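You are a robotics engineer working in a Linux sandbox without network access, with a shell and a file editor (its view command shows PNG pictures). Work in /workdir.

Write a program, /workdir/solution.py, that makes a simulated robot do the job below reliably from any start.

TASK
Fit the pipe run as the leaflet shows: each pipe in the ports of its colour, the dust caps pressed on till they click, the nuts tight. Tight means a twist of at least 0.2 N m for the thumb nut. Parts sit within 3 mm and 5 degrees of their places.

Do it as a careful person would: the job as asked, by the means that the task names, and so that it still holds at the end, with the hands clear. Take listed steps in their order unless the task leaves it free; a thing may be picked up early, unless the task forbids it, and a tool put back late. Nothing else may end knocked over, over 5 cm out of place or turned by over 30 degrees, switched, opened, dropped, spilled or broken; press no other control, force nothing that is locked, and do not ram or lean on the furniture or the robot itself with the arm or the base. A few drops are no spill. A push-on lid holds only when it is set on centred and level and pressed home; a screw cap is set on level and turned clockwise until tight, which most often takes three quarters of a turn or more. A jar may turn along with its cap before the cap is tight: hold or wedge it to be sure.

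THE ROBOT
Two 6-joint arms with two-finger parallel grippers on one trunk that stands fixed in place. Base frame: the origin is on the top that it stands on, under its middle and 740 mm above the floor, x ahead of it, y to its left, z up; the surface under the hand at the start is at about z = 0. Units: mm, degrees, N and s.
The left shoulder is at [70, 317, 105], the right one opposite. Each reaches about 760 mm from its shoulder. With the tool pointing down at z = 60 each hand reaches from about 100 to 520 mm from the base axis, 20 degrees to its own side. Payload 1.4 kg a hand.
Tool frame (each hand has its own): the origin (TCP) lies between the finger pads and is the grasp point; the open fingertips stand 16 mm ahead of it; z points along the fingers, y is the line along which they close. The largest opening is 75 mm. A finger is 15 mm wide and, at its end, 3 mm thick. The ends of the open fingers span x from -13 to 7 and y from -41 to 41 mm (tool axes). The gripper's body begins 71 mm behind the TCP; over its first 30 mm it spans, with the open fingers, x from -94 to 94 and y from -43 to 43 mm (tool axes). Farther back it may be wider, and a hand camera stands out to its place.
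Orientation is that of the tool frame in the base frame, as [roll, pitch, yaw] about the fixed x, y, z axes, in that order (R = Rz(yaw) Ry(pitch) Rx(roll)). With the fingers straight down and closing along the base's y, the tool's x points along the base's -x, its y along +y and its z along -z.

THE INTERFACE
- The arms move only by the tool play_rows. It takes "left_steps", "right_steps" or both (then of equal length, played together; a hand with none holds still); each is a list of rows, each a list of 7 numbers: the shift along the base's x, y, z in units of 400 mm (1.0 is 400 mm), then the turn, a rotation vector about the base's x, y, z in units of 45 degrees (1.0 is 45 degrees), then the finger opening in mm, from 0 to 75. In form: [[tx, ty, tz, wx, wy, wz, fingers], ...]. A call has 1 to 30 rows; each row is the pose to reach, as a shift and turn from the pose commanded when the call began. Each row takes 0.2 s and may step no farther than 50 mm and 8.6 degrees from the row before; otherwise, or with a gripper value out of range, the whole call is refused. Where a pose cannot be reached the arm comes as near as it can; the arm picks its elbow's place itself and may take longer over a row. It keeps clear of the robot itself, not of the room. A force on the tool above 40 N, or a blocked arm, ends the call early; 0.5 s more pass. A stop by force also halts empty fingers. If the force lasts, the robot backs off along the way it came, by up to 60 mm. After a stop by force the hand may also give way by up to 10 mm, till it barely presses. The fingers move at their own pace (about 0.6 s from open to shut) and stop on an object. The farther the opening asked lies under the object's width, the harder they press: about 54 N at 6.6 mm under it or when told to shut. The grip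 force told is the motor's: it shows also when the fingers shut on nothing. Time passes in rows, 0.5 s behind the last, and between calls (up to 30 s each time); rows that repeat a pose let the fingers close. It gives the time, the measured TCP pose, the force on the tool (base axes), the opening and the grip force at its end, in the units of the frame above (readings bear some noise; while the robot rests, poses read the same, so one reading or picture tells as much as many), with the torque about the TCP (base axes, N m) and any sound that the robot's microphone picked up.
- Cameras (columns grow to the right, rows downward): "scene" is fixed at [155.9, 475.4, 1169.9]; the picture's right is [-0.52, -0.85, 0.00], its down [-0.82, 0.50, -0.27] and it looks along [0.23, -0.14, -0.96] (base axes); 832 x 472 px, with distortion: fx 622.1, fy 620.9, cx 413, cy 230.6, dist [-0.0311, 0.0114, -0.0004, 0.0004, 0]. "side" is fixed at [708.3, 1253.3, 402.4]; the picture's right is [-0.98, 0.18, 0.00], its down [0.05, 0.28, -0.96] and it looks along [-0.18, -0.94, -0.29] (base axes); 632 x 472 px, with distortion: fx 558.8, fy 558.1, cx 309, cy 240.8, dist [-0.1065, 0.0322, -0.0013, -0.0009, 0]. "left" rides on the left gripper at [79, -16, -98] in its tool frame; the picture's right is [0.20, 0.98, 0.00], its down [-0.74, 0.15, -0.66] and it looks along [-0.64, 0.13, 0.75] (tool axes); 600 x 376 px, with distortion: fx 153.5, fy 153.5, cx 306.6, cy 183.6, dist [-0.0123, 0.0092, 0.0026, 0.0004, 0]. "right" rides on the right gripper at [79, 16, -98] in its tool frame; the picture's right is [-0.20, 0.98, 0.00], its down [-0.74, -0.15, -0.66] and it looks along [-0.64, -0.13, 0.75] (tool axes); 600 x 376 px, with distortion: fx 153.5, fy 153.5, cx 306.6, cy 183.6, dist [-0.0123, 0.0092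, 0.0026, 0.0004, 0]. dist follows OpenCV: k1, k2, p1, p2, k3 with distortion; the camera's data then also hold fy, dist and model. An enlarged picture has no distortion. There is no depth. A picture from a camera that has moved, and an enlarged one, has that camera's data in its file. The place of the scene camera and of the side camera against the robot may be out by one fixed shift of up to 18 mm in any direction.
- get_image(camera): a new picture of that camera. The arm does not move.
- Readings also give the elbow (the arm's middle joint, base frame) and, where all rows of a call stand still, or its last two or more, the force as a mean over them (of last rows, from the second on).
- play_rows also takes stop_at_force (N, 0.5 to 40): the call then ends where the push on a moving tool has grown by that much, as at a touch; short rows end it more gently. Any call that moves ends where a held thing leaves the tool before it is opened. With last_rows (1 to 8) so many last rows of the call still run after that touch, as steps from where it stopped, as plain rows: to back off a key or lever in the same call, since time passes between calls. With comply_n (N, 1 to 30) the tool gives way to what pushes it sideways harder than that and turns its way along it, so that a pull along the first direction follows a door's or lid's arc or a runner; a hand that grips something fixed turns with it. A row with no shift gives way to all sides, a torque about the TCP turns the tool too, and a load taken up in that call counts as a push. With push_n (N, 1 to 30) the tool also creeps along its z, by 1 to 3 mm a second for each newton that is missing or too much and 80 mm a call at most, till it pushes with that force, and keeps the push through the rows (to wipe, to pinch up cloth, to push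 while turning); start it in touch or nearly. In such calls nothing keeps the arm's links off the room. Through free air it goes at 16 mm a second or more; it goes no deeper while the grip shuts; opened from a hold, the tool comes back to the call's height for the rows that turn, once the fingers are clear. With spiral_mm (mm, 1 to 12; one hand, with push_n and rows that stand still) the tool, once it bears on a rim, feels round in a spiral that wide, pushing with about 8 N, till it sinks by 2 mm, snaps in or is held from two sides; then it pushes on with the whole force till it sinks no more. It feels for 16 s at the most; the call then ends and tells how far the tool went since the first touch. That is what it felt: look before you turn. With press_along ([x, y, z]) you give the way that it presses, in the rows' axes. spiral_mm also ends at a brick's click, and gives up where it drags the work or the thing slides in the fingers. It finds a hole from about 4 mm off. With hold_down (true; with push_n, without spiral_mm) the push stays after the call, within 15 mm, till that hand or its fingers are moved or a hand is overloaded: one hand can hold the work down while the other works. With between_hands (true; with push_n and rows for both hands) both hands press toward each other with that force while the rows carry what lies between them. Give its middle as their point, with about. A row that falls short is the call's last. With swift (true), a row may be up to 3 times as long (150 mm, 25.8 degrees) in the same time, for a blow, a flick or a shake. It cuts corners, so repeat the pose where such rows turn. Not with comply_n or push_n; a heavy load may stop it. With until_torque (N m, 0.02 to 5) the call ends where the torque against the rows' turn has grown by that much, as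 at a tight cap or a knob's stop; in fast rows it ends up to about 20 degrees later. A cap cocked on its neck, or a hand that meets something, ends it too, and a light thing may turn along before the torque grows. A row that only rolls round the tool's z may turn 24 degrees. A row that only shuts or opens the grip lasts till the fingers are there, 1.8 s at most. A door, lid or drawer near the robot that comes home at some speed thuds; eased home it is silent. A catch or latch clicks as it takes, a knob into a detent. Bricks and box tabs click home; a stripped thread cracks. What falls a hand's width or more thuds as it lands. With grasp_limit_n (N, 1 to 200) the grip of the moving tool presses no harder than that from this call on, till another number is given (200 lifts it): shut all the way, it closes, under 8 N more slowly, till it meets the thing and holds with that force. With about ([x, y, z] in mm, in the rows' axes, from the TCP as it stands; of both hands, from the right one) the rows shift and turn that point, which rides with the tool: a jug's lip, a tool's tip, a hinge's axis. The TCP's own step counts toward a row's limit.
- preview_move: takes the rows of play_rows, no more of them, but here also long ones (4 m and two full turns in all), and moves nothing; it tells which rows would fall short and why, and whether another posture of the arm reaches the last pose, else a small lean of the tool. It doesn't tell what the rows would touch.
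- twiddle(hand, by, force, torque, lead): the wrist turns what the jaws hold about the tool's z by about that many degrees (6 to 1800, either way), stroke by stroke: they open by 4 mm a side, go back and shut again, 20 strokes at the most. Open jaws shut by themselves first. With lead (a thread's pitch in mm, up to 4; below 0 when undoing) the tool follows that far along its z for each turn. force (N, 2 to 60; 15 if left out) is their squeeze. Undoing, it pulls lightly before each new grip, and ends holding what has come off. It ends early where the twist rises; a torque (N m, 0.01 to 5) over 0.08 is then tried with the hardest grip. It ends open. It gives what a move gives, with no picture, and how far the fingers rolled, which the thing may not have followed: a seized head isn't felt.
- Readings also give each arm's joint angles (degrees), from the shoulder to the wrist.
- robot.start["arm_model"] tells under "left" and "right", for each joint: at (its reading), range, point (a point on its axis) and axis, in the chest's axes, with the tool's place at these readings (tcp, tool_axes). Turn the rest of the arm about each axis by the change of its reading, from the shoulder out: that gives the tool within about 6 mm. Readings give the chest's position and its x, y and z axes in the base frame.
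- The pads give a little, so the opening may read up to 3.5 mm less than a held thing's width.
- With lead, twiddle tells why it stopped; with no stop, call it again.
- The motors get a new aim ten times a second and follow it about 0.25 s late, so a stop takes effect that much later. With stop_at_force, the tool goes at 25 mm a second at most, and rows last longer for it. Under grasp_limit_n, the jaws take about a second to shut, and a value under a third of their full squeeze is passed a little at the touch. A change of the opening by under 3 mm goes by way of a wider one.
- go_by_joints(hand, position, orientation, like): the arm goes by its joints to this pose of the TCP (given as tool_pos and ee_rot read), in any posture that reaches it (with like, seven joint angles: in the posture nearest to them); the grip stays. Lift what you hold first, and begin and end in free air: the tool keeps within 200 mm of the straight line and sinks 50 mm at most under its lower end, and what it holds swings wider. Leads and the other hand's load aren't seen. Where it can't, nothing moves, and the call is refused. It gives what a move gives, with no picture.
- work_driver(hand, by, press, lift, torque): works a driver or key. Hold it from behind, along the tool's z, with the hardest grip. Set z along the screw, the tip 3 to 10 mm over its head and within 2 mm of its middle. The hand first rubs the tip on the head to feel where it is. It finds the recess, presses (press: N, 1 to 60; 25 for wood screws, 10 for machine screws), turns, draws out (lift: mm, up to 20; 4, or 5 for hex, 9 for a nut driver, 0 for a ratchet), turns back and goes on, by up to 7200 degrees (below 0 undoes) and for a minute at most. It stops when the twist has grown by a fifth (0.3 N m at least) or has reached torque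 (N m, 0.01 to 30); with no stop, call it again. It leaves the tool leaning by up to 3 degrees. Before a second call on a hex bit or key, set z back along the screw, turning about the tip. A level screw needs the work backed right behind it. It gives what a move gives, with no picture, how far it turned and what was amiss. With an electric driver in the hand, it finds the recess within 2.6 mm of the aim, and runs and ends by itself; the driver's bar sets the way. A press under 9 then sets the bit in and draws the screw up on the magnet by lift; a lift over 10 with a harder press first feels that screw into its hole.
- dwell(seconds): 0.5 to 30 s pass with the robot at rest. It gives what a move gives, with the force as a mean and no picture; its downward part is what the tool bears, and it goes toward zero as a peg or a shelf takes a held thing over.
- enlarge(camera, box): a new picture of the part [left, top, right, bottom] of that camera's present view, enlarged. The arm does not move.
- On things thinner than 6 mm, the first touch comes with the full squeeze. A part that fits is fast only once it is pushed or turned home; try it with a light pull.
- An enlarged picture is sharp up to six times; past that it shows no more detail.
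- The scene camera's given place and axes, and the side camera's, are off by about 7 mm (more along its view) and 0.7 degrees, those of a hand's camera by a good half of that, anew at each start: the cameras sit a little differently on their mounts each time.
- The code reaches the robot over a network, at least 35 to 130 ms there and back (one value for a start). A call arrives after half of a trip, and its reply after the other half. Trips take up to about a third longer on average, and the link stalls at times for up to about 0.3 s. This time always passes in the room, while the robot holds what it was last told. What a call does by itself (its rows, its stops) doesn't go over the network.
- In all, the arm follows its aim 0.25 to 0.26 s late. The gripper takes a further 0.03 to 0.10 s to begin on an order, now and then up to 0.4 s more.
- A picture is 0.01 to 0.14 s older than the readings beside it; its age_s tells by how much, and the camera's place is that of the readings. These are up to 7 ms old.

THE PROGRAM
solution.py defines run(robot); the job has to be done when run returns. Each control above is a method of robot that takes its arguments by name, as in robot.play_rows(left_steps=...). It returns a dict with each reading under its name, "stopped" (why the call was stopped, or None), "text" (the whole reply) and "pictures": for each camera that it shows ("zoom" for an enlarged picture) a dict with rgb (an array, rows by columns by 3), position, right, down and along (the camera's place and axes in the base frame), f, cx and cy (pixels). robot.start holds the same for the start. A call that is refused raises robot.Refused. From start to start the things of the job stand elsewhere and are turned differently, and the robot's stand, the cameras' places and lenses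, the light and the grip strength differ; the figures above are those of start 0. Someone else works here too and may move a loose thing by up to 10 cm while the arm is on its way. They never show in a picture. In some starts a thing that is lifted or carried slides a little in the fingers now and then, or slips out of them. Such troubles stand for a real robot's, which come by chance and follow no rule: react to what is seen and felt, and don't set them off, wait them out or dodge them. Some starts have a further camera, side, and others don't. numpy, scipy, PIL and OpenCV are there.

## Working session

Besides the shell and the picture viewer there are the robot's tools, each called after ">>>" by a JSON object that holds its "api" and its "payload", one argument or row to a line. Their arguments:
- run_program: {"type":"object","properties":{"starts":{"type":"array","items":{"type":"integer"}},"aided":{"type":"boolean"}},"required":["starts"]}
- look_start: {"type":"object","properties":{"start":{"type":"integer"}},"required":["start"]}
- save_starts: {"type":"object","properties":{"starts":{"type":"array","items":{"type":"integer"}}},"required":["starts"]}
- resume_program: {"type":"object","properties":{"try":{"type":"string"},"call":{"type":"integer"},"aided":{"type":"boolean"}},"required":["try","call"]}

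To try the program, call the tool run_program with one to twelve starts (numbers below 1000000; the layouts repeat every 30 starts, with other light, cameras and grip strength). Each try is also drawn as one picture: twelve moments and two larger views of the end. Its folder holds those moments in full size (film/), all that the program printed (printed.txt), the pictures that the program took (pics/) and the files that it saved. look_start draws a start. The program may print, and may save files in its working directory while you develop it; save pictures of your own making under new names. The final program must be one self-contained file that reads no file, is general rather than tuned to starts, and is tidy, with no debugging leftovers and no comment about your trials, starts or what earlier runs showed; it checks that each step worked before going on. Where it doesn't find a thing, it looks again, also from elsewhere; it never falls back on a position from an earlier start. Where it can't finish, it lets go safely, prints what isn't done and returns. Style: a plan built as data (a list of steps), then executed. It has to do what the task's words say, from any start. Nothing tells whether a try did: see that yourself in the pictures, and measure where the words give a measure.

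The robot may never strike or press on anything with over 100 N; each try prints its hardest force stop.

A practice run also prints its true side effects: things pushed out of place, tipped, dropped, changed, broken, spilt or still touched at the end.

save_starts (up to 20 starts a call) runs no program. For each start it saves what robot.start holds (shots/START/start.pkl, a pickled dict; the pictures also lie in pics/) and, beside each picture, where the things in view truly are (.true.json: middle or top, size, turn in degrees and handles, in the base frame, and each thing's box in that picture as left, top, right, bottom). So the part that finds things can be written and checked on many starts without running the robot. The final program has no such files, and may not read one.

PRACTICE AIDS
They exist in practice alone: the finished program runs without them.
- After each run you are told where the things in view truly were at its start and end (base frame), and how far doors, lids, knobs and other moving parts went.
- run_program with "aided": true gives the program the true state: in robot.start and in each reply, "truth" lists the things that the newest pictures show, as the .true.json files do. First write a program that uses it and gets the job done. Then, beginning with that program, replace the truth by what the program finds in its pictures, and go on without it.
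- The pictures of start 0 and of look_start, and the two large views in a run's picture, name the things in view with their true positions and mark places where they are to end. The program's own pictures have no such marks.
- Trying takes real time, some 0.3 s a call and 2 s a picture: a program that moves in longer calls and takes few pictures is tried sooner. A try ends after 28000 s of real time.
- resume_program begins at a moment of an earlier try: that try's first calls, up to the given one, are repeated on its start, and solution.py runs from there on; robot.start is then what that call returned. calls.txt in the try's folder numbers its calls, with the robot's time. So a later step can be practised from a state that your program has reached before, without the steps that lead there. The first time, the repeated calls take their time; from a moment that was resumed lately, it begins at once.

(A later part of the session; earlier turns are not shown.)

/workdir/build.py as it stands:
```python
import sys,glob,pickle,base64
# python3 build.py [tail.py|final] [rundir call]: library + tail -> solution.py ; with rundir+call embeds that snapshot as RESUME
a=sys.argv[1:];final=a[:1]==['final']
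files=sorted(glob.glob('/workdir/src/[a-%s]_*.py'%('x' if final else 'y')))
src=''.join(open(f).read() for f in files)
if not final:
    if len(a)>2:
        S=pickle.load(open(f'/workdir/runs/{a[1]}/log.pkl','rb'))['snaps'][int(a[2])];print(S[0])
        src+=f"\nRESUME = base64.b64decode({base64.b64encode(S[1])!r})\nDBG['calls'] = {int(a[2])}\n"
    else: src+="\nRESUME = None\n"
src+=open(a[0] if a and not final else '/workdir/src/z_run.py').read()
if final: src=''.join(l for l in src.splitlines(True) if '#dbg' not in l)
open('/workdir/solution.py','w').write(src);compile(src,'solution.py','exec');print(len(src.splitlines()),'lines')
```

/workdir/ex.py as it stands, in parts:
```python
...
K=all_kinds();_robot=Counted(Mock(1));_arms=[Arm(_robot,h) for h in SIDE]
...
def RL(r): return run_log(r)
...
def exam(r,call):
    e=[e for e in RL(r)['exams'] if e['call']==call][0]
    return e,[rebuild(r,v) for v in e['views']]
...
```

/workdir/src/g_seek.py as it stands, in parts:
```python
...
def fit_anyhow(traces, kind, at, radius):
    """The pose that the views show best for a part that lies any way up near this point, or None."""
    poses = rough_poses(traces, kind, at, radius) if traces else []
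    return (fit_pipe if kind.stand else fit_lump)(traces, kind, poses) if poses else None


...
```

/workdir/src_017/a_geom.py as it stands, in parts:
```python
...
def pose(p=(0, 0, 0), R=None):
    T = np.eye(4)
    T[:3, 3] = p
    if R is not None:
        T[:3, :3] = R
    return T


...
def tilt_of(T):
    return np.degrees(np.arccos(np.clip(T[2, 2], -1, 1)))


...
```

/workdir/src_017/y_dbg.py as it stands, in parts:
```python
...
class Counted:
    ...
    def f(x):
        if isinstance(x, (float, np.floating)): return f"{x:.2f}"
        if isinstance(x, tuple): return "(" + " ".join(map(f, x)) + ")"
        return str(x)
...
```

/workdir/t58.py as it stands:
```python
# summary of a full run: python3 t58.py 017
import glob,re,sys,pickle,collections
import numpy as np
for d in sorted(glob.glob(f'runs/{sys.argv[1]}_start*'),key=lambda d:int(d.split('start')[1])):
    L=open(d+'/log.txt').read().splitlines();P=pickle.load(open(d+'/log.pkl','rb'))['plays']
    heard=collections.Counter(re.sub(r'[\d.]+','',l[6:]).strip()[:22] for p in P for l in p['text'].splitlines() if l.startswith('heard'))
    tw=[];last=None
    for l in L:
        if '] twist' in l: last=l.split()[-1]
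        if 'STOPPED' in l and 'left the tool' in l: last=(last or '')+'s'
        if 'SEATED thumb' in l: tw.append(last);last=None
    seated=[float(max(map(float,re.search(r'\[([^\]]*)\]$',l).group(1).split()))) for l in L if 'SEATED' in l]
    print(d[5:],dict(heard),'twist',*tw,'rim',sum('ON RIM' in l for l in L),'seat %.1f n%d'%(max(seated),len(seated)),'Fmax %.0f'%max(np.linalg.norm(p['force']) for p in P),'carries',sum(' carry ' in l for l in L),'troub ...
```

```bash
cd /workdir && cat src/g_seek.py && cat ex.py
```

```text
# ---------------------------------------------------------------- finding a part that may lie anywhere and any way up

VOXEL = 4.0
ROUND_TURNS = [turn((0, 0, yaw)) @ turn((0, tilt, 0))
               for tilt, step in ((0, 360), (45, 60), (90, 30), (135, 60), (180, 360)) for yaw in range(0, 360, step)]


class Trace(View):
    """A view with, for every other pixel, how far it shows a kind's colour where nothing known accounts for that."""

    def __init__(self, picture, camera, others, screens, gain, kind):
        super().__init__(picture, camera, others)
        self.kind, self.eye, (columns, rows) = kind, camera[:3, 3], picture.size // 2
        rays = picture.rays(2.0 * np.stack(np.meshgrid(np.arange(columns), np.arange(rows)), -1) + 0.5)
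        depth, expected = cast(others, self.eye, unit(rays) @ camera[:3, :3].T)
        depth, rgb = np.minimum(depth, 2000), cv2.resize(picture.rgb, (columns, rows), interpolation=cv2.INTER_AREA) * gain
        self.points = self.eye + (depth[:, None] - 12) * unit(rays) @ camera[:3, :3].T
        self.areas = (2 * depth / picture.focal[0]) ** 2 / np.linalg.norm(rays, axis=1) ** 3
        margin = np.ones((1 + 2 * int(np.ceil(2.0 / np.sqrt(np.median(self.areas)))),) * 2)
        free = cv2.resize(picture.uncovered(camera, screens), (columns, rows), interpolation=cv2.INTER_NEAREST)
        shown, telling = 0.0, 0.0
        for colour in np.outer(kind.shades, kind.colour):
            usable = cv2.erode(free * (np.nan_to_num(likeness(expected, colour), nan=1.0) < 0.1).reshape(rows, columns), margin)
            shown, telling = np.maximum(shown, usable * likeness(rgb, colour)), np.maximum(telling, usable)
        self.layers = np.dstack([shown, telling, depth.reshape(rows, columns)]).astype(np.float32)

    def leads(self):
        """The middles of the patches of colour that are large enough."""
        index = np.nonzero(self.layers[..., 0].ravel() > 0.5)[0]
        stride = 1 + len(index) // 1200
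        points, areas = self.points[index[::stride]], self.areas[index[::stride]] * stride
        apart = np.linalg.norm(points[:, None, :2] - points[:, :2], axis=-1)
        near, found = apart < self.kind.high[0] + 10, []
        while len(found) < 6 and (near @ areas).max(initial=0) > 0.15 * self.kind.area:
            patch = near[(near @ areas).argmax()] * areas
            found.append((patch @ points / patch.sum(), patch.sum() / self.kind.area))
            areas = areas * (patch == 0)
        return found

    def votes(self, points):
        """How far the colour shows at each of the points, and whether this view can tell."""
        uv = (self.picture.pixels(place(inv(self.camera), points)) - 0.5) / 2
        shown, telling, depth = np.moveaxis(sample(self.layers, uv), -1, 0)
        telling = (telling > 0.9) & (depth > np.linalg.norm(points - self.eye, axis=-1))
        return shown * telling, telling


def rough_poses(traces, kind, at, radius):
    """Poses, turned every way that is still open, that put a part where the views agree on its colour."""
    ticks = np.arange(-radius, radius, VOXEL)
    grid = np.stack(np.meshgrid(at[0] + ticks, at[1] + ticks, np.arange(2.0, 135.0, VOXEL), indexing="ij"), -1)
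    shown, telling = np.sum([trace.votes(grid.reshape(len(ticks), -1, 3)) for trace in traces], 0)
    evidence = ndimage.gaussian_filter(((shown / np.maximum(telling, 2)) ** 2).reshape(grid.shape[:3]), 1.3 if kind.round else 0.9)
    dbg("evidence", evidence.max())  #dbg
    if evidence.max() < 0.08:
        return []
    if kind.round:
        middle, turns = grid.reshape(-1, 3)[evidence.argmax()], ROUND_TURNS
    else:
        likely = grid[evidence > 0.4 * evidence.max()]
        first, second = likely[np.random.default_rng(0).integers(len(likely), size=(2, 500))]
        axes = unit(second - first + 1e-3)
        middles = first[:, None] + axes[:, None] * np.arange(-kind.high[0], kind.high[0], 3.0)[:, None]

        def mean_at(places):
            points = middles[:, :, None] + axes[:, None, None] * np.unique(places)[:, None]
            return ndimage.map_coordinates(evidence, np.moveaxis(points - grid[0, 0, 0], -1, 0) / VOXEL, order=1).mean(-1)
        score = mean_at(kind.inner[:, 0]) - 0.8 * mean_at(kind.outer[np.abs(kind.outer[:, 1]) < 10, 0])
        line, step = np.unravel_index(score.argmax(), score.shape)
        middle, side = middles[line, step], unit(np.cross(UP, axes[line]) + 1e-6)
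        turns = [np.c_[axes[line], side, np.cross(axes[line], side)] @ turn((roll, 0, 0)) for roll in range(0, 360, 30)]
    poses = [pose(middle - R @ kind.middle, R) for R in turns]
    return [T for T in poses if kind.lowest(T) > -14]


def aligned(views, solids, T):
    """The views, with each camera moved by the few millimetres that bring its picture onto a body at this pose."""
    slack = spread_of(1.2, 1.2, 1.2, 0.1, 0.3, 0.3)
    return [View(view.picture, T @ inv(fit_body([view], solids, T, slack, tries=1).pose) @ view.camera, view.others) for view in views]


def clearances(kind, T, supports):
    """Points all over a part at this pose, and how far each is from the bench or the nearest of these obstacles."""
    points = place(T, kind.rim)
    return points, np.minimum(points[:, 2], supports.distances(points).min(0))


def landings(kind, T, supports):
    """The pose, and where it ends when lowered onto the next thing or onto the bench, as far as these differ."""
    low = T
    for _ in range(6):
        low = raised(low, -max(0.0, clearances(kind, low, supports)[1].min() + 1.5))
    return list({round(kind.lowest(each) / 8): each for each in (T, low, kind.grounded(T))}.values())


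def is_steady(kind, T, supports):
    """Whether a part at this pose rests on something with its centre over it. Only an upright part can sit over a pin."""
    points, gaps = clearances(kind, T, supports)
    borne = ((points[gaps < 4] - points.mean(0))[:, :2] @ ring(1.0).T).max(0, initial=-9).min() > -1
    return borne and (gaps.min() > -6 or tilt_of(T) < 10)


def spread_about_middle(kind):
    """How far a rough pose may be out."""
    about_middle = carry_over(pose(kind.middle))
    return about_middle @ (spread_of(3.5, 3.5, 3.5, 10, 10, 0.01) if kind.round else spread_of(7, 3, 3, 10, 2, 2)) @ about_middle.T


def fit_pipe(traces, kind, poses):
    """Fits a pipe's bar, and then finds from its legs alone how it is rolled about that."""
    bar = fit_body(traces, kind.solids[BAR], poses[0], spread_of(6, 2.5, 2.5, 0.01, 2, 2)).pose
    views = aligned(traces, kind.solids[BAR], bar)
    bar = fit_body(views, kind.solids[BAR], bar, spread_about_middle(kind), start=bar).pose
    poses = [bar @ pose(R=turn((roll + np.degrees(np.arctan2(-bar[2, 1], bar[2, 2])), 0, 0))) for roll in range(0, 360, 3)]
    legs = [(fit_details(views, kind.solids[LEGS], kind.solids, T), T) for T in poses if kind.lowest(T) > -8]
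    if not legs:
        return None
    _, T = max(legs, key=lambda each: each[0].count * (each[0].support - 0.15))
    return fit_body(views, kind.solids, T, spread_of(0.3, 0.3, 0.3, 0.5, 0.1, 0.1), start=T)


def fit_lump(traces, kind, poses):
    """Fits a cap, a nut or a block from each of some rough poses and also turned over, and gives the likeliest fit."""
    supports, spread = Obstacles([(solids, T, 0.0) for solids, T in traces[-1].others]), spread_about_middle(kind)

    def merit(fit):
        likely = 0.94 + 0.04 * is_steady(kind, fit.pose, supports) + 0.02 * (abs(wrap(tilt_of(fit.pose), 90)) < 8)
        return fit.count * (likely * fit.support - 0.2) if kind.lowest(fit.pose) > -7 else -np.inf
    poses = [each for T in poses for each in landings(kind, T, supports)]
    fits = sorted((fit_body(traces, kind.details, T, spread, tries=2) for T in poses), key=merit)[-3:]
    over = pose(kind.middle, turn((180, 0, 0))) @ pose(-kind.middle)
    poses = [fit.pose @ flip for fit in fits for flip in (np.eye(4), over)]
    fits = [fit_body(aligned(traces, kind.details, T), kind.details, T, spread, start=T) for T in poses]
    dbg("anyhow", " ".join(f"{merit(f):.0f}/{f.support:.2f}/{tilt_of(f.pose):.0f}" for f in sorted(fits, key=merit)[::-1][:5]))  #dbg
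    return max((fit for fit in fits if merit(fit) > 0), key=merit, default=None)


def fit_anyhow(traces, kind, at, radius):
    """The pose that the views show best for a part that lies any way up near this point, or None."""
    poses = rough_poses(traces, kind, at, radius) if traces else []
    return (fit_pipe if kind.stand else fit_lump)(traces, kind, poses) if poses else None


def settled(kind, T):
    """A part's pose as it rests, and whether that is flat on the bench. A round part's spin is dropped."""
    if kind.round:
        side = unit(np.cross(UP, T[:3, 2]) + (0.0, 1e-4, 0.0))
        T = pose(T[:3, 3], np.c_[np.cross(side, T[:3, 2]), side, T[:3, 2]])
    flat = kind.tipped(T)
    on_bench = np.linalg.norm(place(flat, kind.rim) - place(T, kind.rim), axis=1).max() < 4.5
    return (flat if on_bench else T), on_bench


class Seeker(Lookout):
    """Finds parts that have been dropped, knocked over or moved."""

    def trace(self, arm, picture, kind):
        screens = self.scene.robot_solids(arm) + [(LEAFLET.solids, self.leaflet.where())]
        return dbg_trace(self, arm, Trace(picture, arm.camera(), self.scene.in_view(arm), screens, arm.gain, kind))  #dbg
        return Trace(picture, arm.camera(), self.scene.in_view(arm), screens, arm.gain, kind)

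    def vantage_points(self, thing, at, radius):
        """An arm and four free postures in which its camera sees all within radius of a point, each from another side."""
        targets, best, most = at + np.c_[np.vstack([ring(3, 3), ring(0.5 * radius, 6)]), np.zeros(9)], (None, []), 0.0
        known = [(t.kind.solids, t.where()) for t in self.scene.things if t is not thing and t.kind is not ROOM]
        for arm in self.arms:
            space, to_tool, found = Space(self.scene, arm, arm.width), inv(arm.camera()) @ arm.where(), []
            for _ in range(900):
                R = turn(self.chance.uniform(0, 360) * UP) @ turn(self.chance.normal(0, (20, 20, 0))) @ TOOL_DOWN @ to_tool[:3, :3].T
                way = -R @ unit(arm.lens.rays(self.chance.uniform((130, 45), (470, 190)))[0])
                distance = self.chance.uniform(150, 280) + radius / 2
                tool = pose(at + distance * way, R) @ to_tool
                q = arm.joints(tool)
                if len(found) < 70 and way[2] > 0.5 and tool[2, 3] > at[2] + 75 and joint_room(q) > 5 and space.gap(q) > 18:
                    rays = targets - at - distance * way
                    depth = cast(known + self.scene.robot_solids(arm, q), at + distance * way, unit(rays))[0]
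                    seen = np.mean(depth > np.linalg.norm(rays, axis=1) - 12)
                    found.append((q, way, seen ** 2 * np.exp(-((way[2] - 0.8) / 0.3) ** 2) / distance))
            if len(found) > 3:
                postures, ways, worths = (np.array(column) for column in zip(*found))
                chosen, total = [], 0.0
                for _ in range(4):
                    chosen.append(worths.argmax())
                    total += worths.max() * (1.0 if np.abs(arm.q - arm.rest).max() > 3 else 0.75)
                    worths = worths * np.minimum(np.linalg.norm(ways - ways[chosen[-1]], axis=1), 1.0)
                if total > most:
                    best, most = (arm, sorted(postures[chosen], key=lambda q: q[5])), total
        return best

    def circle(self, thing, at, radius):
        """Goes round a point. Gives the arm and a picture of all within radius of it, from each side."""
        arm, postures = self.vantage_points(thing, at, radius)
        for _ in filter(lambda q: self.reaches(arm, q), postures):
            self.forget(thing)
            self.check_furniture(arm)
            yield arm, self.wide_view(arm, [arm.window(at + radius * np.c_[ring(1.0), np.tile((-0.2, 0.3), 6)])])

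    def examine(self, thing, at):
        """Looks at a place from all round, and again at what seems to be the thing. Notes how it lies if it is there."""
        kind, radius, traces = thing.kind, 1.3 * thing.kind.high[0] + 28, []
        for least in (0.25, 0.44):
            traces += [self.trace(arm, picture, kind) for arm, (picture,) in self.circle(thing, at, radius)]
            fit = fit_anyhow(traces, kind, at, radius)
            dbg_examine(self, thing, traces, at, radius, fit)  #dbg
            if fit is None or fit.support < least or fit.count < 20 * len(traces):
                return False
            at = place(fit.pose, kind.middle)
        T, on_bench = settled(kind, fit.pose)
        self.scene.put(thing, T, None, kind.lying(T, spread_of(3, 3, 0.3, 0.3, 0.3, 3) if on_bench else spread_of(3, 3, 2, 2, 2, 3)))
        thing.examined = True
        return True

    def seek(self, thing):
        """Looks for a part around where it was last thought to be, and then all over the bench."""
        kind, tried = thing.kind, []
        last = np.r_[thing.where()[:2, 3], 15.0]
        for arm, pictures in itertools.chain(self.circle(thing, last, 170.0), self.scan(last, 250.0)):
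            self.forget(thing)
            leads = [lead for picture in pictures for lead in self.trace(arm, picture, kind).leads() if self.on_bench(lead[0])]
            dbg("leads", kind.name, " ".join(f"{at[:2].round()}{size:.2f}" for at, size in leads))  #dbg
            for at, _ in sorted(leads, key=lambda lead: np.linalg.norm(lead[0] - last) / 150 + abs(np.log(lead[1])))[:2]:
                if len(tried) < 12 and all(np.linalg.norm(at - other) > 20 + kind.high[0] / 4 for other in tried):
                    tried.append(at)
                    if self.examine(thing, at):
                        return
        self.forget(thing)
# offline replay of examinations: python3 ex.py RUN:CALL ... -> v/a.png
from view import *
from mock import Mock
from functools import lru_cache
K=all_kinds();_robot=Counted(Mock(1));_arms=[Arm(_robot,h) for h in SIDE]
@lru_cache(4)
def RL(r): return run_log(r)
def rebuild(r,v):
    for a,(q,terms,w) in zip(_arms,v['arms']): a.q,a.terms,a.width=q,terms,w
    robot=[(POLE,np.eye(4))]+[p for a in _arms for p in a.solids()]
    others=[(K[n].solids,T) for n,T in v['things'] if n!='room']+robot
    screens=robot+[(K[n].solids,T) for n,T in v['things'] if n=='leaflet']
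    p=run_pic(r,v['call']);p.call=v['call']
    return Trace(p,v['camera'].copy(),others,screens,v['gain'],K[v['kind']])
def exam(r,call):
    e=[e for e in RL(r)['exams'] if e['call']==call][0]
    return e,[rebuild(r,v) for v in e['views']]
def true_near(r,e):
    key=e['kind'].split()
    L=[t for v in e['views'] for t in RL(r)['truth'].get(v['call'],[]) if all(k in t['name'] for k in key)]
    return min(L,key=lambda t:np.linalg.norm(np.array(t['centre'][:2])-e['at'][:2]),default=None)
def show(traces,kind,T,zoom=True):
    ims=[]
    for t in traces:
        whole=kind.details
        im=t.picture.rgb[...,::-1].copy() if T is None else draw(t.picture,t.camera,whole,T,t.others,1,spacing=7)
        ims.append(im)
    return ims
if __name__=='__main__':
    ims=[];lab=[]
    for a in sys.argv[1:]:
        s,c=a.split(':');r='016_start'+s if '_' not in s else s;e,tr=exam(r,int(c));t=true_near(r,e);print(a,e['kind'],t and (t['centre'],t['tilt'],t['yaw']))
        ims+=show(tr,K[e['kind']],e['pose']);lab+=[f"{a} {x.picture.call}" for x in tr]
    mont(ims,'v/a.png',4,0.62,lab)
```

```bash
cd /workdir && cat > t59.py <<'E'
from ex import *
import time
for r,c in (('017_start9',476),):
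    e,tr=exam(r,c);t0=time.time();f=fit_anyhow(tr,K[e['kind']],e['at'],e['radius']);print(e['kind'],f.support,f.count,tilt_of(f.pose),tilt_of(e['pose']),f.pose[:3,3],time.time()-t0)
import glob
for d in sorted(glob.glob('runs/017_start*')):
    r=d[5:]
    for e in RL(r).get('exams',[])[:2]:
        e,tr=exam(r,e['call']);t0=time.time();f=fit_anyhow(tr,K[e['kind']],e['at'],e['radius'])
        print(r,e['call'],e['kind'],None if f is None else (round(f.support,2),round(f.count),round(tilt_of(f.pose))),None if e['pose'] is None else round(tilt_of(e['pose'])),round(time.time()-t0,1))
E
python3 build.py && python3 t59.py 2>&1 | tail -30
```

```text
2757 lines
blue pipe 0.6766301348347049 1265.5 0.5906391796530028 20.677608166788705 [ 95.51 664.5   36.7 ] 7.736513376235962
017_start0 138 dust cap (np.float64(0.71), 270, 0) 0 15.6
017_start0 147 dust cap (np.float64(0.73), 462, 0) 0 13.2
017_start1 713 cream block (np.float64(0.74), 733, 0) 0 5.4
017_start1 721 cream block (np.float64(0.71), 1427, 0) 0 8.6
017_start13 735 cream block (np.float64(0.77), 791, 0) 0 5.4
017_start13 744 cream block (np.float64(0.77), 1483, 1) 1 10.2
017_start16 178 dust cap (np.float64(0.57), 249, 1) 1 14.2
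017_start16 188 dust cap (np.float64(0.62), 507, 0) 0 17.7
017_start17 214 black block (np.float64(0.67), 783, 1) 1 4.8
017_start17 222 black block (np.float64(0.69), 1693, 1) 1 8.7
017_start18 319 blue pipe (np.float64(0.72), 711, 132) 132 2.7
017_start18 328 blue pipe (np.float64(0.73), 1453, 132) 132 5.5
017_start3 837 thumb nut None None 15.8
017_start3 845 thumb nut None None 0.0
017_start4 1064 thumb nut (np.float64(0.54), 531, 1) 1 16.0
017_start4 1075 thumb nut (np.float64(0.52), 1083, 0) 0 20.9
017_start9 295 black block (np.float64(0.78), 840, 0) 0 5.9
017_start9 304 black block (np.float64(0.77), 1694, 0) 0 10.7
```

```bash
cd /workdir && python3 t58.py 017; grep -n "ON RIM" runs/017_start*/log.txt | cut -c1-170 | head -40
```

```text
017_start0 {'snap': 2} twist rim 0 seat 1.1 n2 Fmax 16 carries 5 troubles 10
017_start1 {'snap': 4} twist 0.47 0.54 0.55 0.52 rim 1 seat 1.3 n20 Fmax 25 carries 23 troubles 1
017_start3 {'snap': 4} twist 0.52 0.53 0.51 0.52 rim 8 seat 3.6 n20 Fmax 22 carries 21 troubles 1
017_start4 {'snap': 4} twist 0.54 0.55 0.53 0.54 rim 0 seat 1.3 n19 Fmax 16 carries 22 troubles 1
017_start6 {'snap': 4} twist 0.55 0.46 0.53 0.53 rim 0 seat 1.3 n19 Fmax 16 carries 20 troubles 0
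017_start9 {'snap': 4} twist rim 11 seat 0.3 n9 Fmax 29 carries 13 troubles 10
017_start13 {'snap': 4} twist 0.55 0.53 0.54 0.56 rim 4 seat 1.1 n20 Fmax 26 carries 21 troubles 1
017_start14 {'snap': 4} twist 0.47 0.53 0.55 0.52 rim 0 seat 2.5 n21 Fmax 22 carries 20 troubles 0
017_start15 {'snap': 4} twist 0.55 0.54 0.53 0.55 rim 4 seat 3.0 n20 Fmax 20 carries 22 troubles 0
017_start16 {'snap': 4} twist 0.52 0.50 0.56 0.53 rim 0 seat 1.8 n19 Fmax 16 carries 22 troubles 1
017_start17 {'snap': 4} twist 0.54 0.50 0.52 0.50 rim 0 seat 1.4 n19 Fmax 16 carries 22 troubles 1
017_start18 {'snap': 4} twist 0.53 0.52 0.55 0.53 rim 1 seat 1.8 n19 Fmax 15 carries 23 troubles 1
runs/017_start1/log.txt:134:[139 194s] ON RIM 0.00 0.00 [-0.07 -0.09  8.67]
runs/017_start13/log.txt:194:[208 303s] ON RIM 0.00 0.00 [ 0.18 -0.42 14.25]
runs/017_start13/log.txt:354:[381 514s] ON RIM 0.00 0.00 [ 1.48 -1.2   9.09  1.44 -0.3  13.37]
runs/017_start13/log.txt:368:[393 525s] ON RIM 0.00 0.00 [ 0.52  0.26 15.1   0.51  0.21 13.01]
runs/017_start13/log.txt:383:[406 537s] ON RIM 0.00 1.50 [ 0.8   1.7  13.82  0.8   1.75 12.71]
runs/017_start15/log.txt:158:[170 267s] ON RIM 0.00 0.00 [-0.82  0.14  8.7 ]
runs/017_start15/log.txt:169:[180 277s] ON RIM 0.00 0.00 [-0.28  0.    8.99]
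runs/017_start15/log.txt:570:[622 850s] ON RIM 0.00 0.00 [ 0.31 -1.1  10.8   0.29 -0.84 13.81]
runs/017_start15/log.txt:843:[979 1567s] ON RIM 0.00 0.00 [ 2.12 -1.25 12.88]
runs/017_start18/log.txt:641:[744 1100s] ON RIM 0.00 0.00 [ 0.53  0.14 27.12  0.51  0.1  25.09]
runs/017_start3/log.txt:317:[345 477s] ON RIM 0.00 0.00 [ 1.12  0.36 13.74  1.11  0.16 11.46]
runs/017_start3/log.txt:343:[370 505s] ON RIM 0.00 0.00 [ 1.89  0.66 14.64  1.87  0.54 12.21]
runs/017_start3/log.txt:369:[401 540s] ON RIM 0.00 1.50 [ 0.75  1.36 13.    0.72  1.13  9.41]
runs/017_start3/log.txt:395:[428 570s] ON RIM 0.00 -1.50 [ 1.16 -1.12 14.29  1.12  0.33 10.31]
runs/017_start3/log.txt:421:[459 604s] ON RIM 0.00 3.00 [ 0.91  3.28 13.33  0.87  0.26 10.08]
runs/017_start3/log.txt:447:[485 633s] ON RIM 0.00 -3.00 [ 0.37 -3.04 12.53  0.31 -0.28  8.68]
runs/017_start3/log.txt:474:[510 660s] ON RIM 1.50 0.00 [ 1.27 -0.3  12.95  1.24  0.93  9.23]
runs/017_start3/log.txt:1013:[1176 1855s] ON RIM 0.00 0.00 [ 0.06  0.78 16.5 ]
runs/017_start9/log.txt:88:[109 151s] ON RIM 0.00 0.00 [-0.25  0.31  9.56]
runs/017_start9/log.txt:413:[507 768s] ON RIM 0.00 0.00 [ 0.5   0.49 14.04  0.46  1.59 10.09]
runs/017_start9/log.txt:431:[523 783s] ON RIM 0.00 0.00 [-0.58 -0.14 14.21 -0.6   0.48 10.9 ]
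runs/017_start9/log.txt:451:[541 802s] ON RIM 0.00 1.50 [ 0.09  1.38 15.14  0.04  1.91 10.41]
runs/017_start9/log.txt:466:[555 815s] ON RIM 0.00 -1.50 [-0.72 -1.25 13.64 -0.77  0.97  9.89]
runs/017_start9/log.txt:487:[573 834s] ON RIM 0.00 3.00 [ 0.23  3.06 12.15  0.21  0.87 10.71]
runs/017_start9/log.txt:502:[591 851s] ON RIM 0.00 -3.00 [-0.23 -2.71 12.18 -0.26  0.52 10.89]
runs/017_start9/log.txt:520:[607 867s] ON RIM 1.50 0.00 [ 2.77  0.63 12.61  2.75  1.1   9.98]
runs/017_start9/log.txt:539:[623 884s] ON RIM -1.50 0.00 [-2.36  0.17 13.8  -2.41  0.61  9.13]
runs/017_start9/log.txt:558:[640 901s] ON RIM 2.20 1.50 [ 1.51  3.07 13.73  1.46  1.34  9.51]
runs/017_start9/log.txt:580:[659 921s] ON RIM -2.20 -1.50 [-1.42  0.25 12.47 -1.43  1.48  9.94]
```

```bash
cd /workdir && sed -n '283,345p;474,500p' runs/017_start3/log.txt | cut -c1-190
```

```text
[314 446s] correct l yellow pipe pic [314] ok sup 0.65 n 120 moved [-0.3 -0.1 -0.1 -0.1  0.3  0.1] at [ 294. -217.   85.]
[315 446s] correct l base plate pic [315] ok sup 0.54 n 213 moved [-4.4  8.3 -3.7 -0.5  0.1  0.3] at [ 306. -215.   -4.]
[317 449s] hold across 1.11 sup 0.60 [-1.1  -0.07  0.16 -0.05  0.12  0.22] 
[317 449s] correct l yellow pipe pic [317] ok sup 0.53 n 125 moved [-0.3 -0.   0.  -0.1  0.   0.1] at [ 298. -217.   74.]
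[318 449s] correct l base plate pic [318] ok sup 0.67 n 290 moved [ 0.6 -0.6  1.3  0.   0.1  0.1] at [ 299. -218.    1.]
[320 450s] hold across 1.75 sup 0.63 [-1.69 -0.15  0.23 -0.01  0.64  0.35] SLID
[320 450s] correct l yellow pipe pic [320] ok sup 0.67 n 120 moved [-0.6 -0.1  0.1 -0.   0.2  0.1] at [ 298. -214.   72.]
[320 450s] off plan [ 1.94 -0.22 -2.59 -0.16  0.92 -0.3 ] room [25.51 13.67] gap [15.83  8.76 45.03]
[321 450s] correct l base plate pic [321] ok sup 0.59 n 320 moved [ 0.  -0.5 -0.6 -0.  -0.1 -0.1] at [ 299. -218.   -1.]
[323 453s] hold across 0.36 sup 0.69 [-0.35 -0.03  0.04  0.    0.12  0.06] 
[323 453s] correct l yellow pipe pic [323] ok sup 0.69 n 122 moved [-0.2 -0.   0.  -0.   0.1  0. ] at [ 299. -214.   71.]
[324 453s] correct l base plate pic [324] ok sup 0.61 n 301 moved [-0.3 -0.  -0.3  0.   0.   0. ] at [ 299. -218.   -0.]
[325 454s] step 17.00 miss [-1.51 -0.52 16.43 -1.53 -0.74 13.33] lag [ 0.28 -2.39  0.47 -1.57 -1.3  -0.38] F [ 6.1 -9.7  1.7] push -9.36
[326 456s] step 17.00 miss [ 0.73  0.17 18.65  0.73  0.22 18.05] lag [ 0.28 -2.24  0.38 -1.38 -0.39  0.43] F [ 3.4 -6.8 -0.6] push -8.95
[327 457s] step 18.00 miss [-2.86 -1.79 18.07 -2.89 -1.66 14.6 ] lag [ 0.28 -0.96  0.23  0.   -0.39  0.36] F [-0.5  0.9 -2.6] push -5.70
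[328 458s] step 17.00 miss [-3.22 -1.83 17.58 -3.25 -1.72 13.82] lag [ 0.27 -0.96  0.12 -1.31 -0.39 -0.5 ] F [-2.   3.2 -1.9] push -5.71
[329 459s] step 17.00 miss [-2.72 -1.47 17.57 -2.74 -1.4  14.28] lag [ 0.27 -0.92  0.04 -1.92 -0.39 -0.35] F [-2.3  3.4 -2.6] push -5.59
[330 460s] step 17.00 miss [ 3.45  1.86 18.15  3.44  1.84 19.74] lag [ 0.27 -0.92  0.2  -1.21 -0.39 -0.35] F [ 3.6 -4.7  0.6] push -5.54
[331 462s] step 16.95 miss [ 0.94  0.51 17.33  0.93  0.54 16.58] lag [ 0.27  0.78  0.36  0.71 -0.39 -0.35] F [-0.1  0.   1.8] push -1.22
[332 463s] step 14.96 miss [-0.26 -0.08 16.18 -0.27 -0.17 14.34] lag [ 0.27  0.91  0.15  0.77 -0.37 -0.32] F [ 0.4 -0.7  2.7] push -0.88
[333 464s] step 13.26 miss [-0.55 -0.22 15.42 -0.57 -0.32 13.27] lag [ 0.27  1.12 -0.03 -0.67 -0.37 -0.32] F [-7.  11.9 -3.1] push -0.34
[334 465s] step 12.34 miss [-0.17 -0.01 15.47 -0.18 -0.11 13.12] lag [ 0.27  1.02  0.59 -1.24 -0.37 -0.32] F [-6.9 12.2 -1.8] push -0.61
[335 466s] step 12.30 miss [ 0.46  0.34 14.47  0.45  0.25 12.23] lag [ 0.27  1.04  0.57 -1.26 -0.37 -0.32] F [ 4.4 -5.9  6.8] push -0.56
[336 468s] step 11.35 miss [ 0.34  0.28 14.31  0.33  0.19 11.95] lag [ 0.27  1.22  0.43 -0.48 -0.37 -0.32] F [-2.   5.9  0.9] push -0.11
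[337 469s] step 11.13 miss [ 0.52  0.37 14.37  0.5   0.28 12.13] lag [ 0.27  1.38  0.49 -0.48 -0.37 -0.32] F [ 2.2 -4.2  5.1] push 0.30
[338 470s] step 11.25 miss [ 0.35  0.29 13.83  0.33  0.2  11.4 ] lag [ 0.27  1.55  0.34 -0.41 -0.37 -0.32] F [-0.3 -0.9  4.8] push 0.75
[339 471s] step 10.61 miss [ 0.32  0.28 13.74  0.31  0.19 11.28] lag [ 0.27  1.73  0.32 -0.4  -0.59 -0.32] F [-5.9  7.1  1.3] push 1.21
[340 472s] step 10.51 miss [ 0.37  0.27 13.35  0.35  0.16 10.89] lag [ 0.27  1.91  0.23 -0.31 -0.62 -0.32] F [-5.9  8.9  1.3] push 1.67
[341 474s] step 10.12 miss [ 0.91  0.47 13.82  0.9   0.45 11.75] lag [ 0.27  2.04  0.44 -0.35 -0.44  0.47] F [-2.7  4.   2.9] push 1.99
[342 475s] step 10.78 miss [ 0.8   0.38 13.71  0.78  0.35 11.41] lag [ 0.27  2.11  0.57  0.61 -0.43  0.37] F [-7.5 11.2  0.1] push 2.18
[343 476s] step 10.56 miss [ 1.07  0.38 13.56  1.06  0.26 11.34] lag [ 0.27  2.18  0.61  0.67 -0.38  0.37] F [-3.9  6.1  2.5] push 2.35
[344 477s] step 10.45 miss [ 1.11  0.41 13.56  1.1   0.28 11.34] lag [ 0.27  2.31  0.5   0.8  -0.38  0.37] F [-2.7  5.4  3.6] push 2.68
[345 477s] hold across 1.18 sup 0.62 [ 0.23  0.01 -0.01 -0.01  0.63  0.08] 
[345 477s] correct l yellow pipe pic [345] ok sup 0.52 n 121 moved [ 0.  -0.   0.2 -0.   0.  -0. ] at [ 300. -219.   71.]
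[345 477s] ON RIM 0.00 0.00 [ 1.12  0.36 13.74  1.11  0.16 11.46]
[348 480s] hold across 0.93 sup 0.64 [ 1.08  0.05 -0.3  -0.06  0.27 -0.09] 
[348 480s] correct l yellow pipe pic [348] ok sup 0.55 n 125 moved [ 0.2 -0.   0.  -0.1  0.  -0.1] at [ 298. -217.   80.]
[349 480s] correct l base plate pic [349] ok sup 0.65 n 207 moved [ 0.7 -0.6 -0.3  0.  -0.1 -0.1] at [ 299. -219.   -0.]
[350 482s] step 18.00 miss [ 0.44  0.48 21.55  0.44  0.74 21.75] lag [ 0.25  1.34 -0.86 -0.46 -0.67  0.27] F [-1.7  3.  -0.8] push 0.22
[351 483s] step 18.00 miss [-0.23  0.14 20.41 -0.23  0.41 19.89] lag [ 0.25  1.66 -0.91  0.65 -0.8   0.27] F [-1.9  2.2  0.1] push 1.05
[352 485s] step 18.00 miss [-0.42  0.1  16.44 -0.43  0.4  14.48] lag [ 0.25  1.33 -0.6  -0.7  -0.92  0.27] F [-2.5  2.5 -1.2] push 0.19
[353 486s] step 17.00 miss [ 2.63  1.62 21.47  2.63  1.92 22.43] lag [ 0.25 -1.33  0.56 -0.73 -1.05  0.25] F [ 2.7 -4.9  0.3] push -6.60
[354 487s] step 18.00 miss [-2.85 -1.2  18.17 -2.88 -1.26 14.51] lag [ 0.25  1.21 -0.31  0.49 -1.12 -0.4 ] F [-2.3  3.2 -0.7] push -0.11
[355 488s] step 17.00 miss [-0.84 -0.2  18.11 -0.85 -0.19 16.01] lag [ 0.25  0.7  -0.31 -0.8  -1.18  0.49] F [-0.1  0.9  0.3] push -1.42
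[356 489s] step 15.06 miss [ 0.94  0.58 15.1   0.94  0.62 14.03] lag [ 0.25  1.1  -0.9  -0.13 -1.22  0.34] F [ 1.6 -3.3  1.5] push -0.42
[357 491s] step 12.56 miss [ 1.33  0.58 14.97  1.33  0.52 14.  ] lag [ 0.25  1.11 -0.49  0.67 -1.21  0.33] F [ 0.6 -0.9  1.6] push -0.37
[358 492s] step 12.48 miss [ 0.98  0.4  14.55  0.97  0.34 13.26] lag [ 0.25  1.26 -0.59  0.91 -0.44  0.33] F [-4.3  5.1 -0.8] push 0.00
[359 493s] step 11.90 miss [ 0.98  0.4  14.55  0.97  0.34 13.25] lag [ 0.25  1.42 -0.59  1.06 -0.44  0.33] F [-2.5  3.8 -0.2] push 0.41
[360 494s] step 11.90 miss [ 0.82  0.31 14.46  0.81  0.26 13.03] lag [ 0.25  1.58 -0.61  1.19 -0.44  0.33] F [-5.5  9.4 -2. ] push 0.82
[361 495s] step 11.74 miss [ 0.68  0.24 14.42  0.67  0.19 12.77] lag [ 0.25  1.67 -0.47  1.17 -0.44  0.33] F [-6.8 10.7 -1.8] push 1.04
[362 497s] step 11.60 miss [ 0.85  0.34 14.25  0.84  0.28 12.56] lag [ 0.25  1.75 -0.35  1.19 -0.44  0.33] F [-4.   6.8 -1.2] push 1.25
[363 498s] step 11.40 miss [ 1.26  0.38 14.52  1.26  0.23 12.86] lag [ 0.25  1.69  0.13  1.04 -0.39  0.33] F [-5.4  7.6 -0.6] push 1.08
[364 499s] step 11.69 miss [ 1.24  0.37 14.5   1.23  0.22 12.76] lag [0.25 1.79 0.2  1.18 0.61 0.33] F [-7.3  8.7 -0.1] push 1.36
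[365 500s] step 11.63 miss [ 0.99  0.25 14.11  0.98  0.1  12.04] lag [0.25 1.87 0.23 1.3  0.67 0.33] F [-5.   7.5  1. ] push 1.56
[366 501s] step 11.07 miss [ 1.48  0.56 13.93  1.47  0.44 11.86] lag [0.25 1.78 0.64 1.26 0.71 0.33] F [-6.2 10.3 -0.9] push 1.32
[367 503s] step 10.89 miss [ 1.51  0.57 14.16  1.5   0.45 12.06] lag [0.25 1.87 0.6  1.42 0.44 0.33] F [-5.2  8.   0.2] push 1.55
[368 504s] step 11.11 miss [ 1.83  0.73 14.53  1.82  0.61 12.48] lag [0.25 1.84 0.85 1.48 0.44 0.33] F [-3.3  5.8  0.8] push 1.47
[369 505s] step 11.51 miss [ 1.87  0.76 14.53  1.86  0.64 12.48] lag [0.25 1.94 0.51 1.8  0.44 0.33] F [-3.8  6.2  1.2] push 1.72
[370 505s] hold across 1.43 sup 0.63 [ 0.29  0.01 -0.32 -0.03  0.63  0.06] 
[370 505s] correct l yellow pipe pic [370] ok sup 0.53 n 116 moved [ 0.   0.  -0.  -0.   0.1  0. ] at [ 300. -220.   71.]
[370 505s] ON RIM 0.00 0.00 [ 1.89  0.66 14.64  1.87  0.54 12.21]
[379 515s] hold across 1.30 sup 0.65 [ 0.18  0.04 -0.28  0.01  0.55  0.09] 
[379 515s] correct l yellow pipe pic [379] ok sup 0.56 n 115 moved [ 0.   0.  -0.  -0.   0.1  0. ] at [ 300. -217.   75.]
[510 660s] ON RIM 1.50 0.00 [ 1.27 -0.3  12.95  1.24  0.93  9.23]
[519 670s] hold across 0.90 sup 0.69 [ 0.88 -0.06  0.03 -0.01 -0.2  -0.15] 
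[519 670s] correct l yellow pipe pic [519] ok sup 0.68 n 116 moved [ 0.4  0.  -0.1 -0.  -0.1 -0.1] at [ 301. -219.   78.]
[520 670s] correct l base plate pic [520] ok sup 0.53 n 222 moved [-1.9  1.2 -0.8 -0.   0.1  0.1] at [ 300. -216.   -1.]
[521 672s] step 18.00 miss [ 1.47  0.86 19.47  1.47  0.71 17.92] lag [-0.23  0.82 -0.72  1.22  0.56 -0.55] F [ 1.4 -1.1  1.1] push -1.08
[522 673s] step 18.00 miss [-5.79 -2.56 19.79 -5.91 -2.49 12.65] lag [-0.23 -1.17 -0.79  0.16  0.57 -0.58] F [-3.3  5.5 -4.6] push -6.27
[523 674s] step 17.00 miss [-1.5  -0.23 19.55 -1.53 -0.2  15.75] lag [-0.23  0.96 -0.77 -0.64  0.44 -0.62] F [-1.6  2.8  0. ] push -0.74
[524 675s] step 17.65 miss [-1.42  0.34 19.56 -1.46 -0.11 15.8 ] lag [-0.23  0.69 -0.73 -0.67  0.41 -0.2 ] F [-3.4  7.3 -2.5] push -1.41
[525 676s] step 17.68 miss [-0.82  0.67 19.67 -0.84  0.26 16.27] lag [-0.23  0.62 -0.58 -0.45  0.4   0.6 ] F [ 1.  -1.3  1.8] push -1.60
[526 678s] step 17.97 miss [-2.28 -0.72 23.08 -2.32 -0.59 18.82] lag [-0.22 -1.22  0.21 -0.33  0.4   0.56] F [ 1.7 -2.1 -0.4] push -6.35
[527 679s] step 18.95 miss [-2.37 -0.54 22.66 -2.41 -0.67 18.19] lag [-0.21  1.07  0.19 -0.92  0.38 -0.43] F [-0.6 -0.5  0.3] push -0.44
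[528 680s] step 18.43 miss [-1.8  -0.1  20.57 -1.85 -0.35 16.04] lag [-0.21  1.11  0.04 -0.94  0.38 -0.33] F [-1.9  4.1 -1.1] push -0.34
[529 681s] step 16.30 miss [-2.35 -0.34 16.38 -2.44 -0.56 10.16] lag [-0.21  0.78  0.05 -1.14  0.38  0.54] F [-2.1  4.  -1.2] push -1.21
[530 683s] step 11.27 miss [-1.23 -0.22 11.38 -1.36  0.12  4.18] lag [-0.21  0.14  0.45 -1.36 -0.59  0.42] F [-3.2  5.  -2.3] push -2.87
[531 684s] step 5.78 miss [-0.85  0.    9.25 -0.97  0.32  1.98] lag [-0.2   0.94  0.4  -1.1  -0.65 -0.56] F [-2.9  4.8 -0.5] push -0.82
[532 685s] step 3.62 miss [-1.47 -0.14  6.12 -1.64  0.01 -2.29] lag [-0.2   0.82  0.41 -0.32 -0.71 -0.6 ] F [-3.   5.8 -0.8] push -1.12
[533 685s] hold across 0.69 sup 0.68 [-0.76  0.07  0.33 -0.09  0.23  0.16] 
[533 685s] correct l yellow pipe pic [533] ok sup 0.66 n 117 moved [-0.2  0.   0.1 -0.1  0.   0.1] at [ 300. -218.   60.]
[534 687s] press 3 [-1.83  0.11  5.04 -2.03  0.72 -4.11] F [-0.2  0.2  4.1] push 1.59 []
[535 688s] press 6 [-2.75 -0.06  2.21 -3.01  0.61 -8.23] F [ 1.5 -0.9  9.8] push 4.74 []
[536 690s] press 10 [ -3.16   0.09   0.76  -3.46   0.95 -10.45] F [-0.1  0.9 12.8] push 8.80 []
[540 694s] correct l base plate pic [540] ok sup 0.70 n 366 moved [ 0.3  0.1 -0.2 -0.  -0.   0.1] at [ 299. -218.   -0.]
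[541 694s] correct l yellow pipe pic [541] ok sup 0.68 n 145 moved [ 0.2  0.4  3.2 -0.1  0.2 -0. ] at [ 300. -218.   61.]
[541 694s] SEATED yellow pipe [3.59 2.75]
[543 697s] grasp miss [0.54 1.5  0.83] push 0.93
[544 698s] closed 10.80 55.90 off [-0.79 -0.    1.52  0.15  0.07  0.  ]
[545 699s] step 3.28 miss [ 1.71 -0.05  5.    1.7   0.    4.58] lag [-0.28  1.46 -0.64  0.83  0.85 -0.6 ] F [-6.4  9.3  0.1] push 0.56
```

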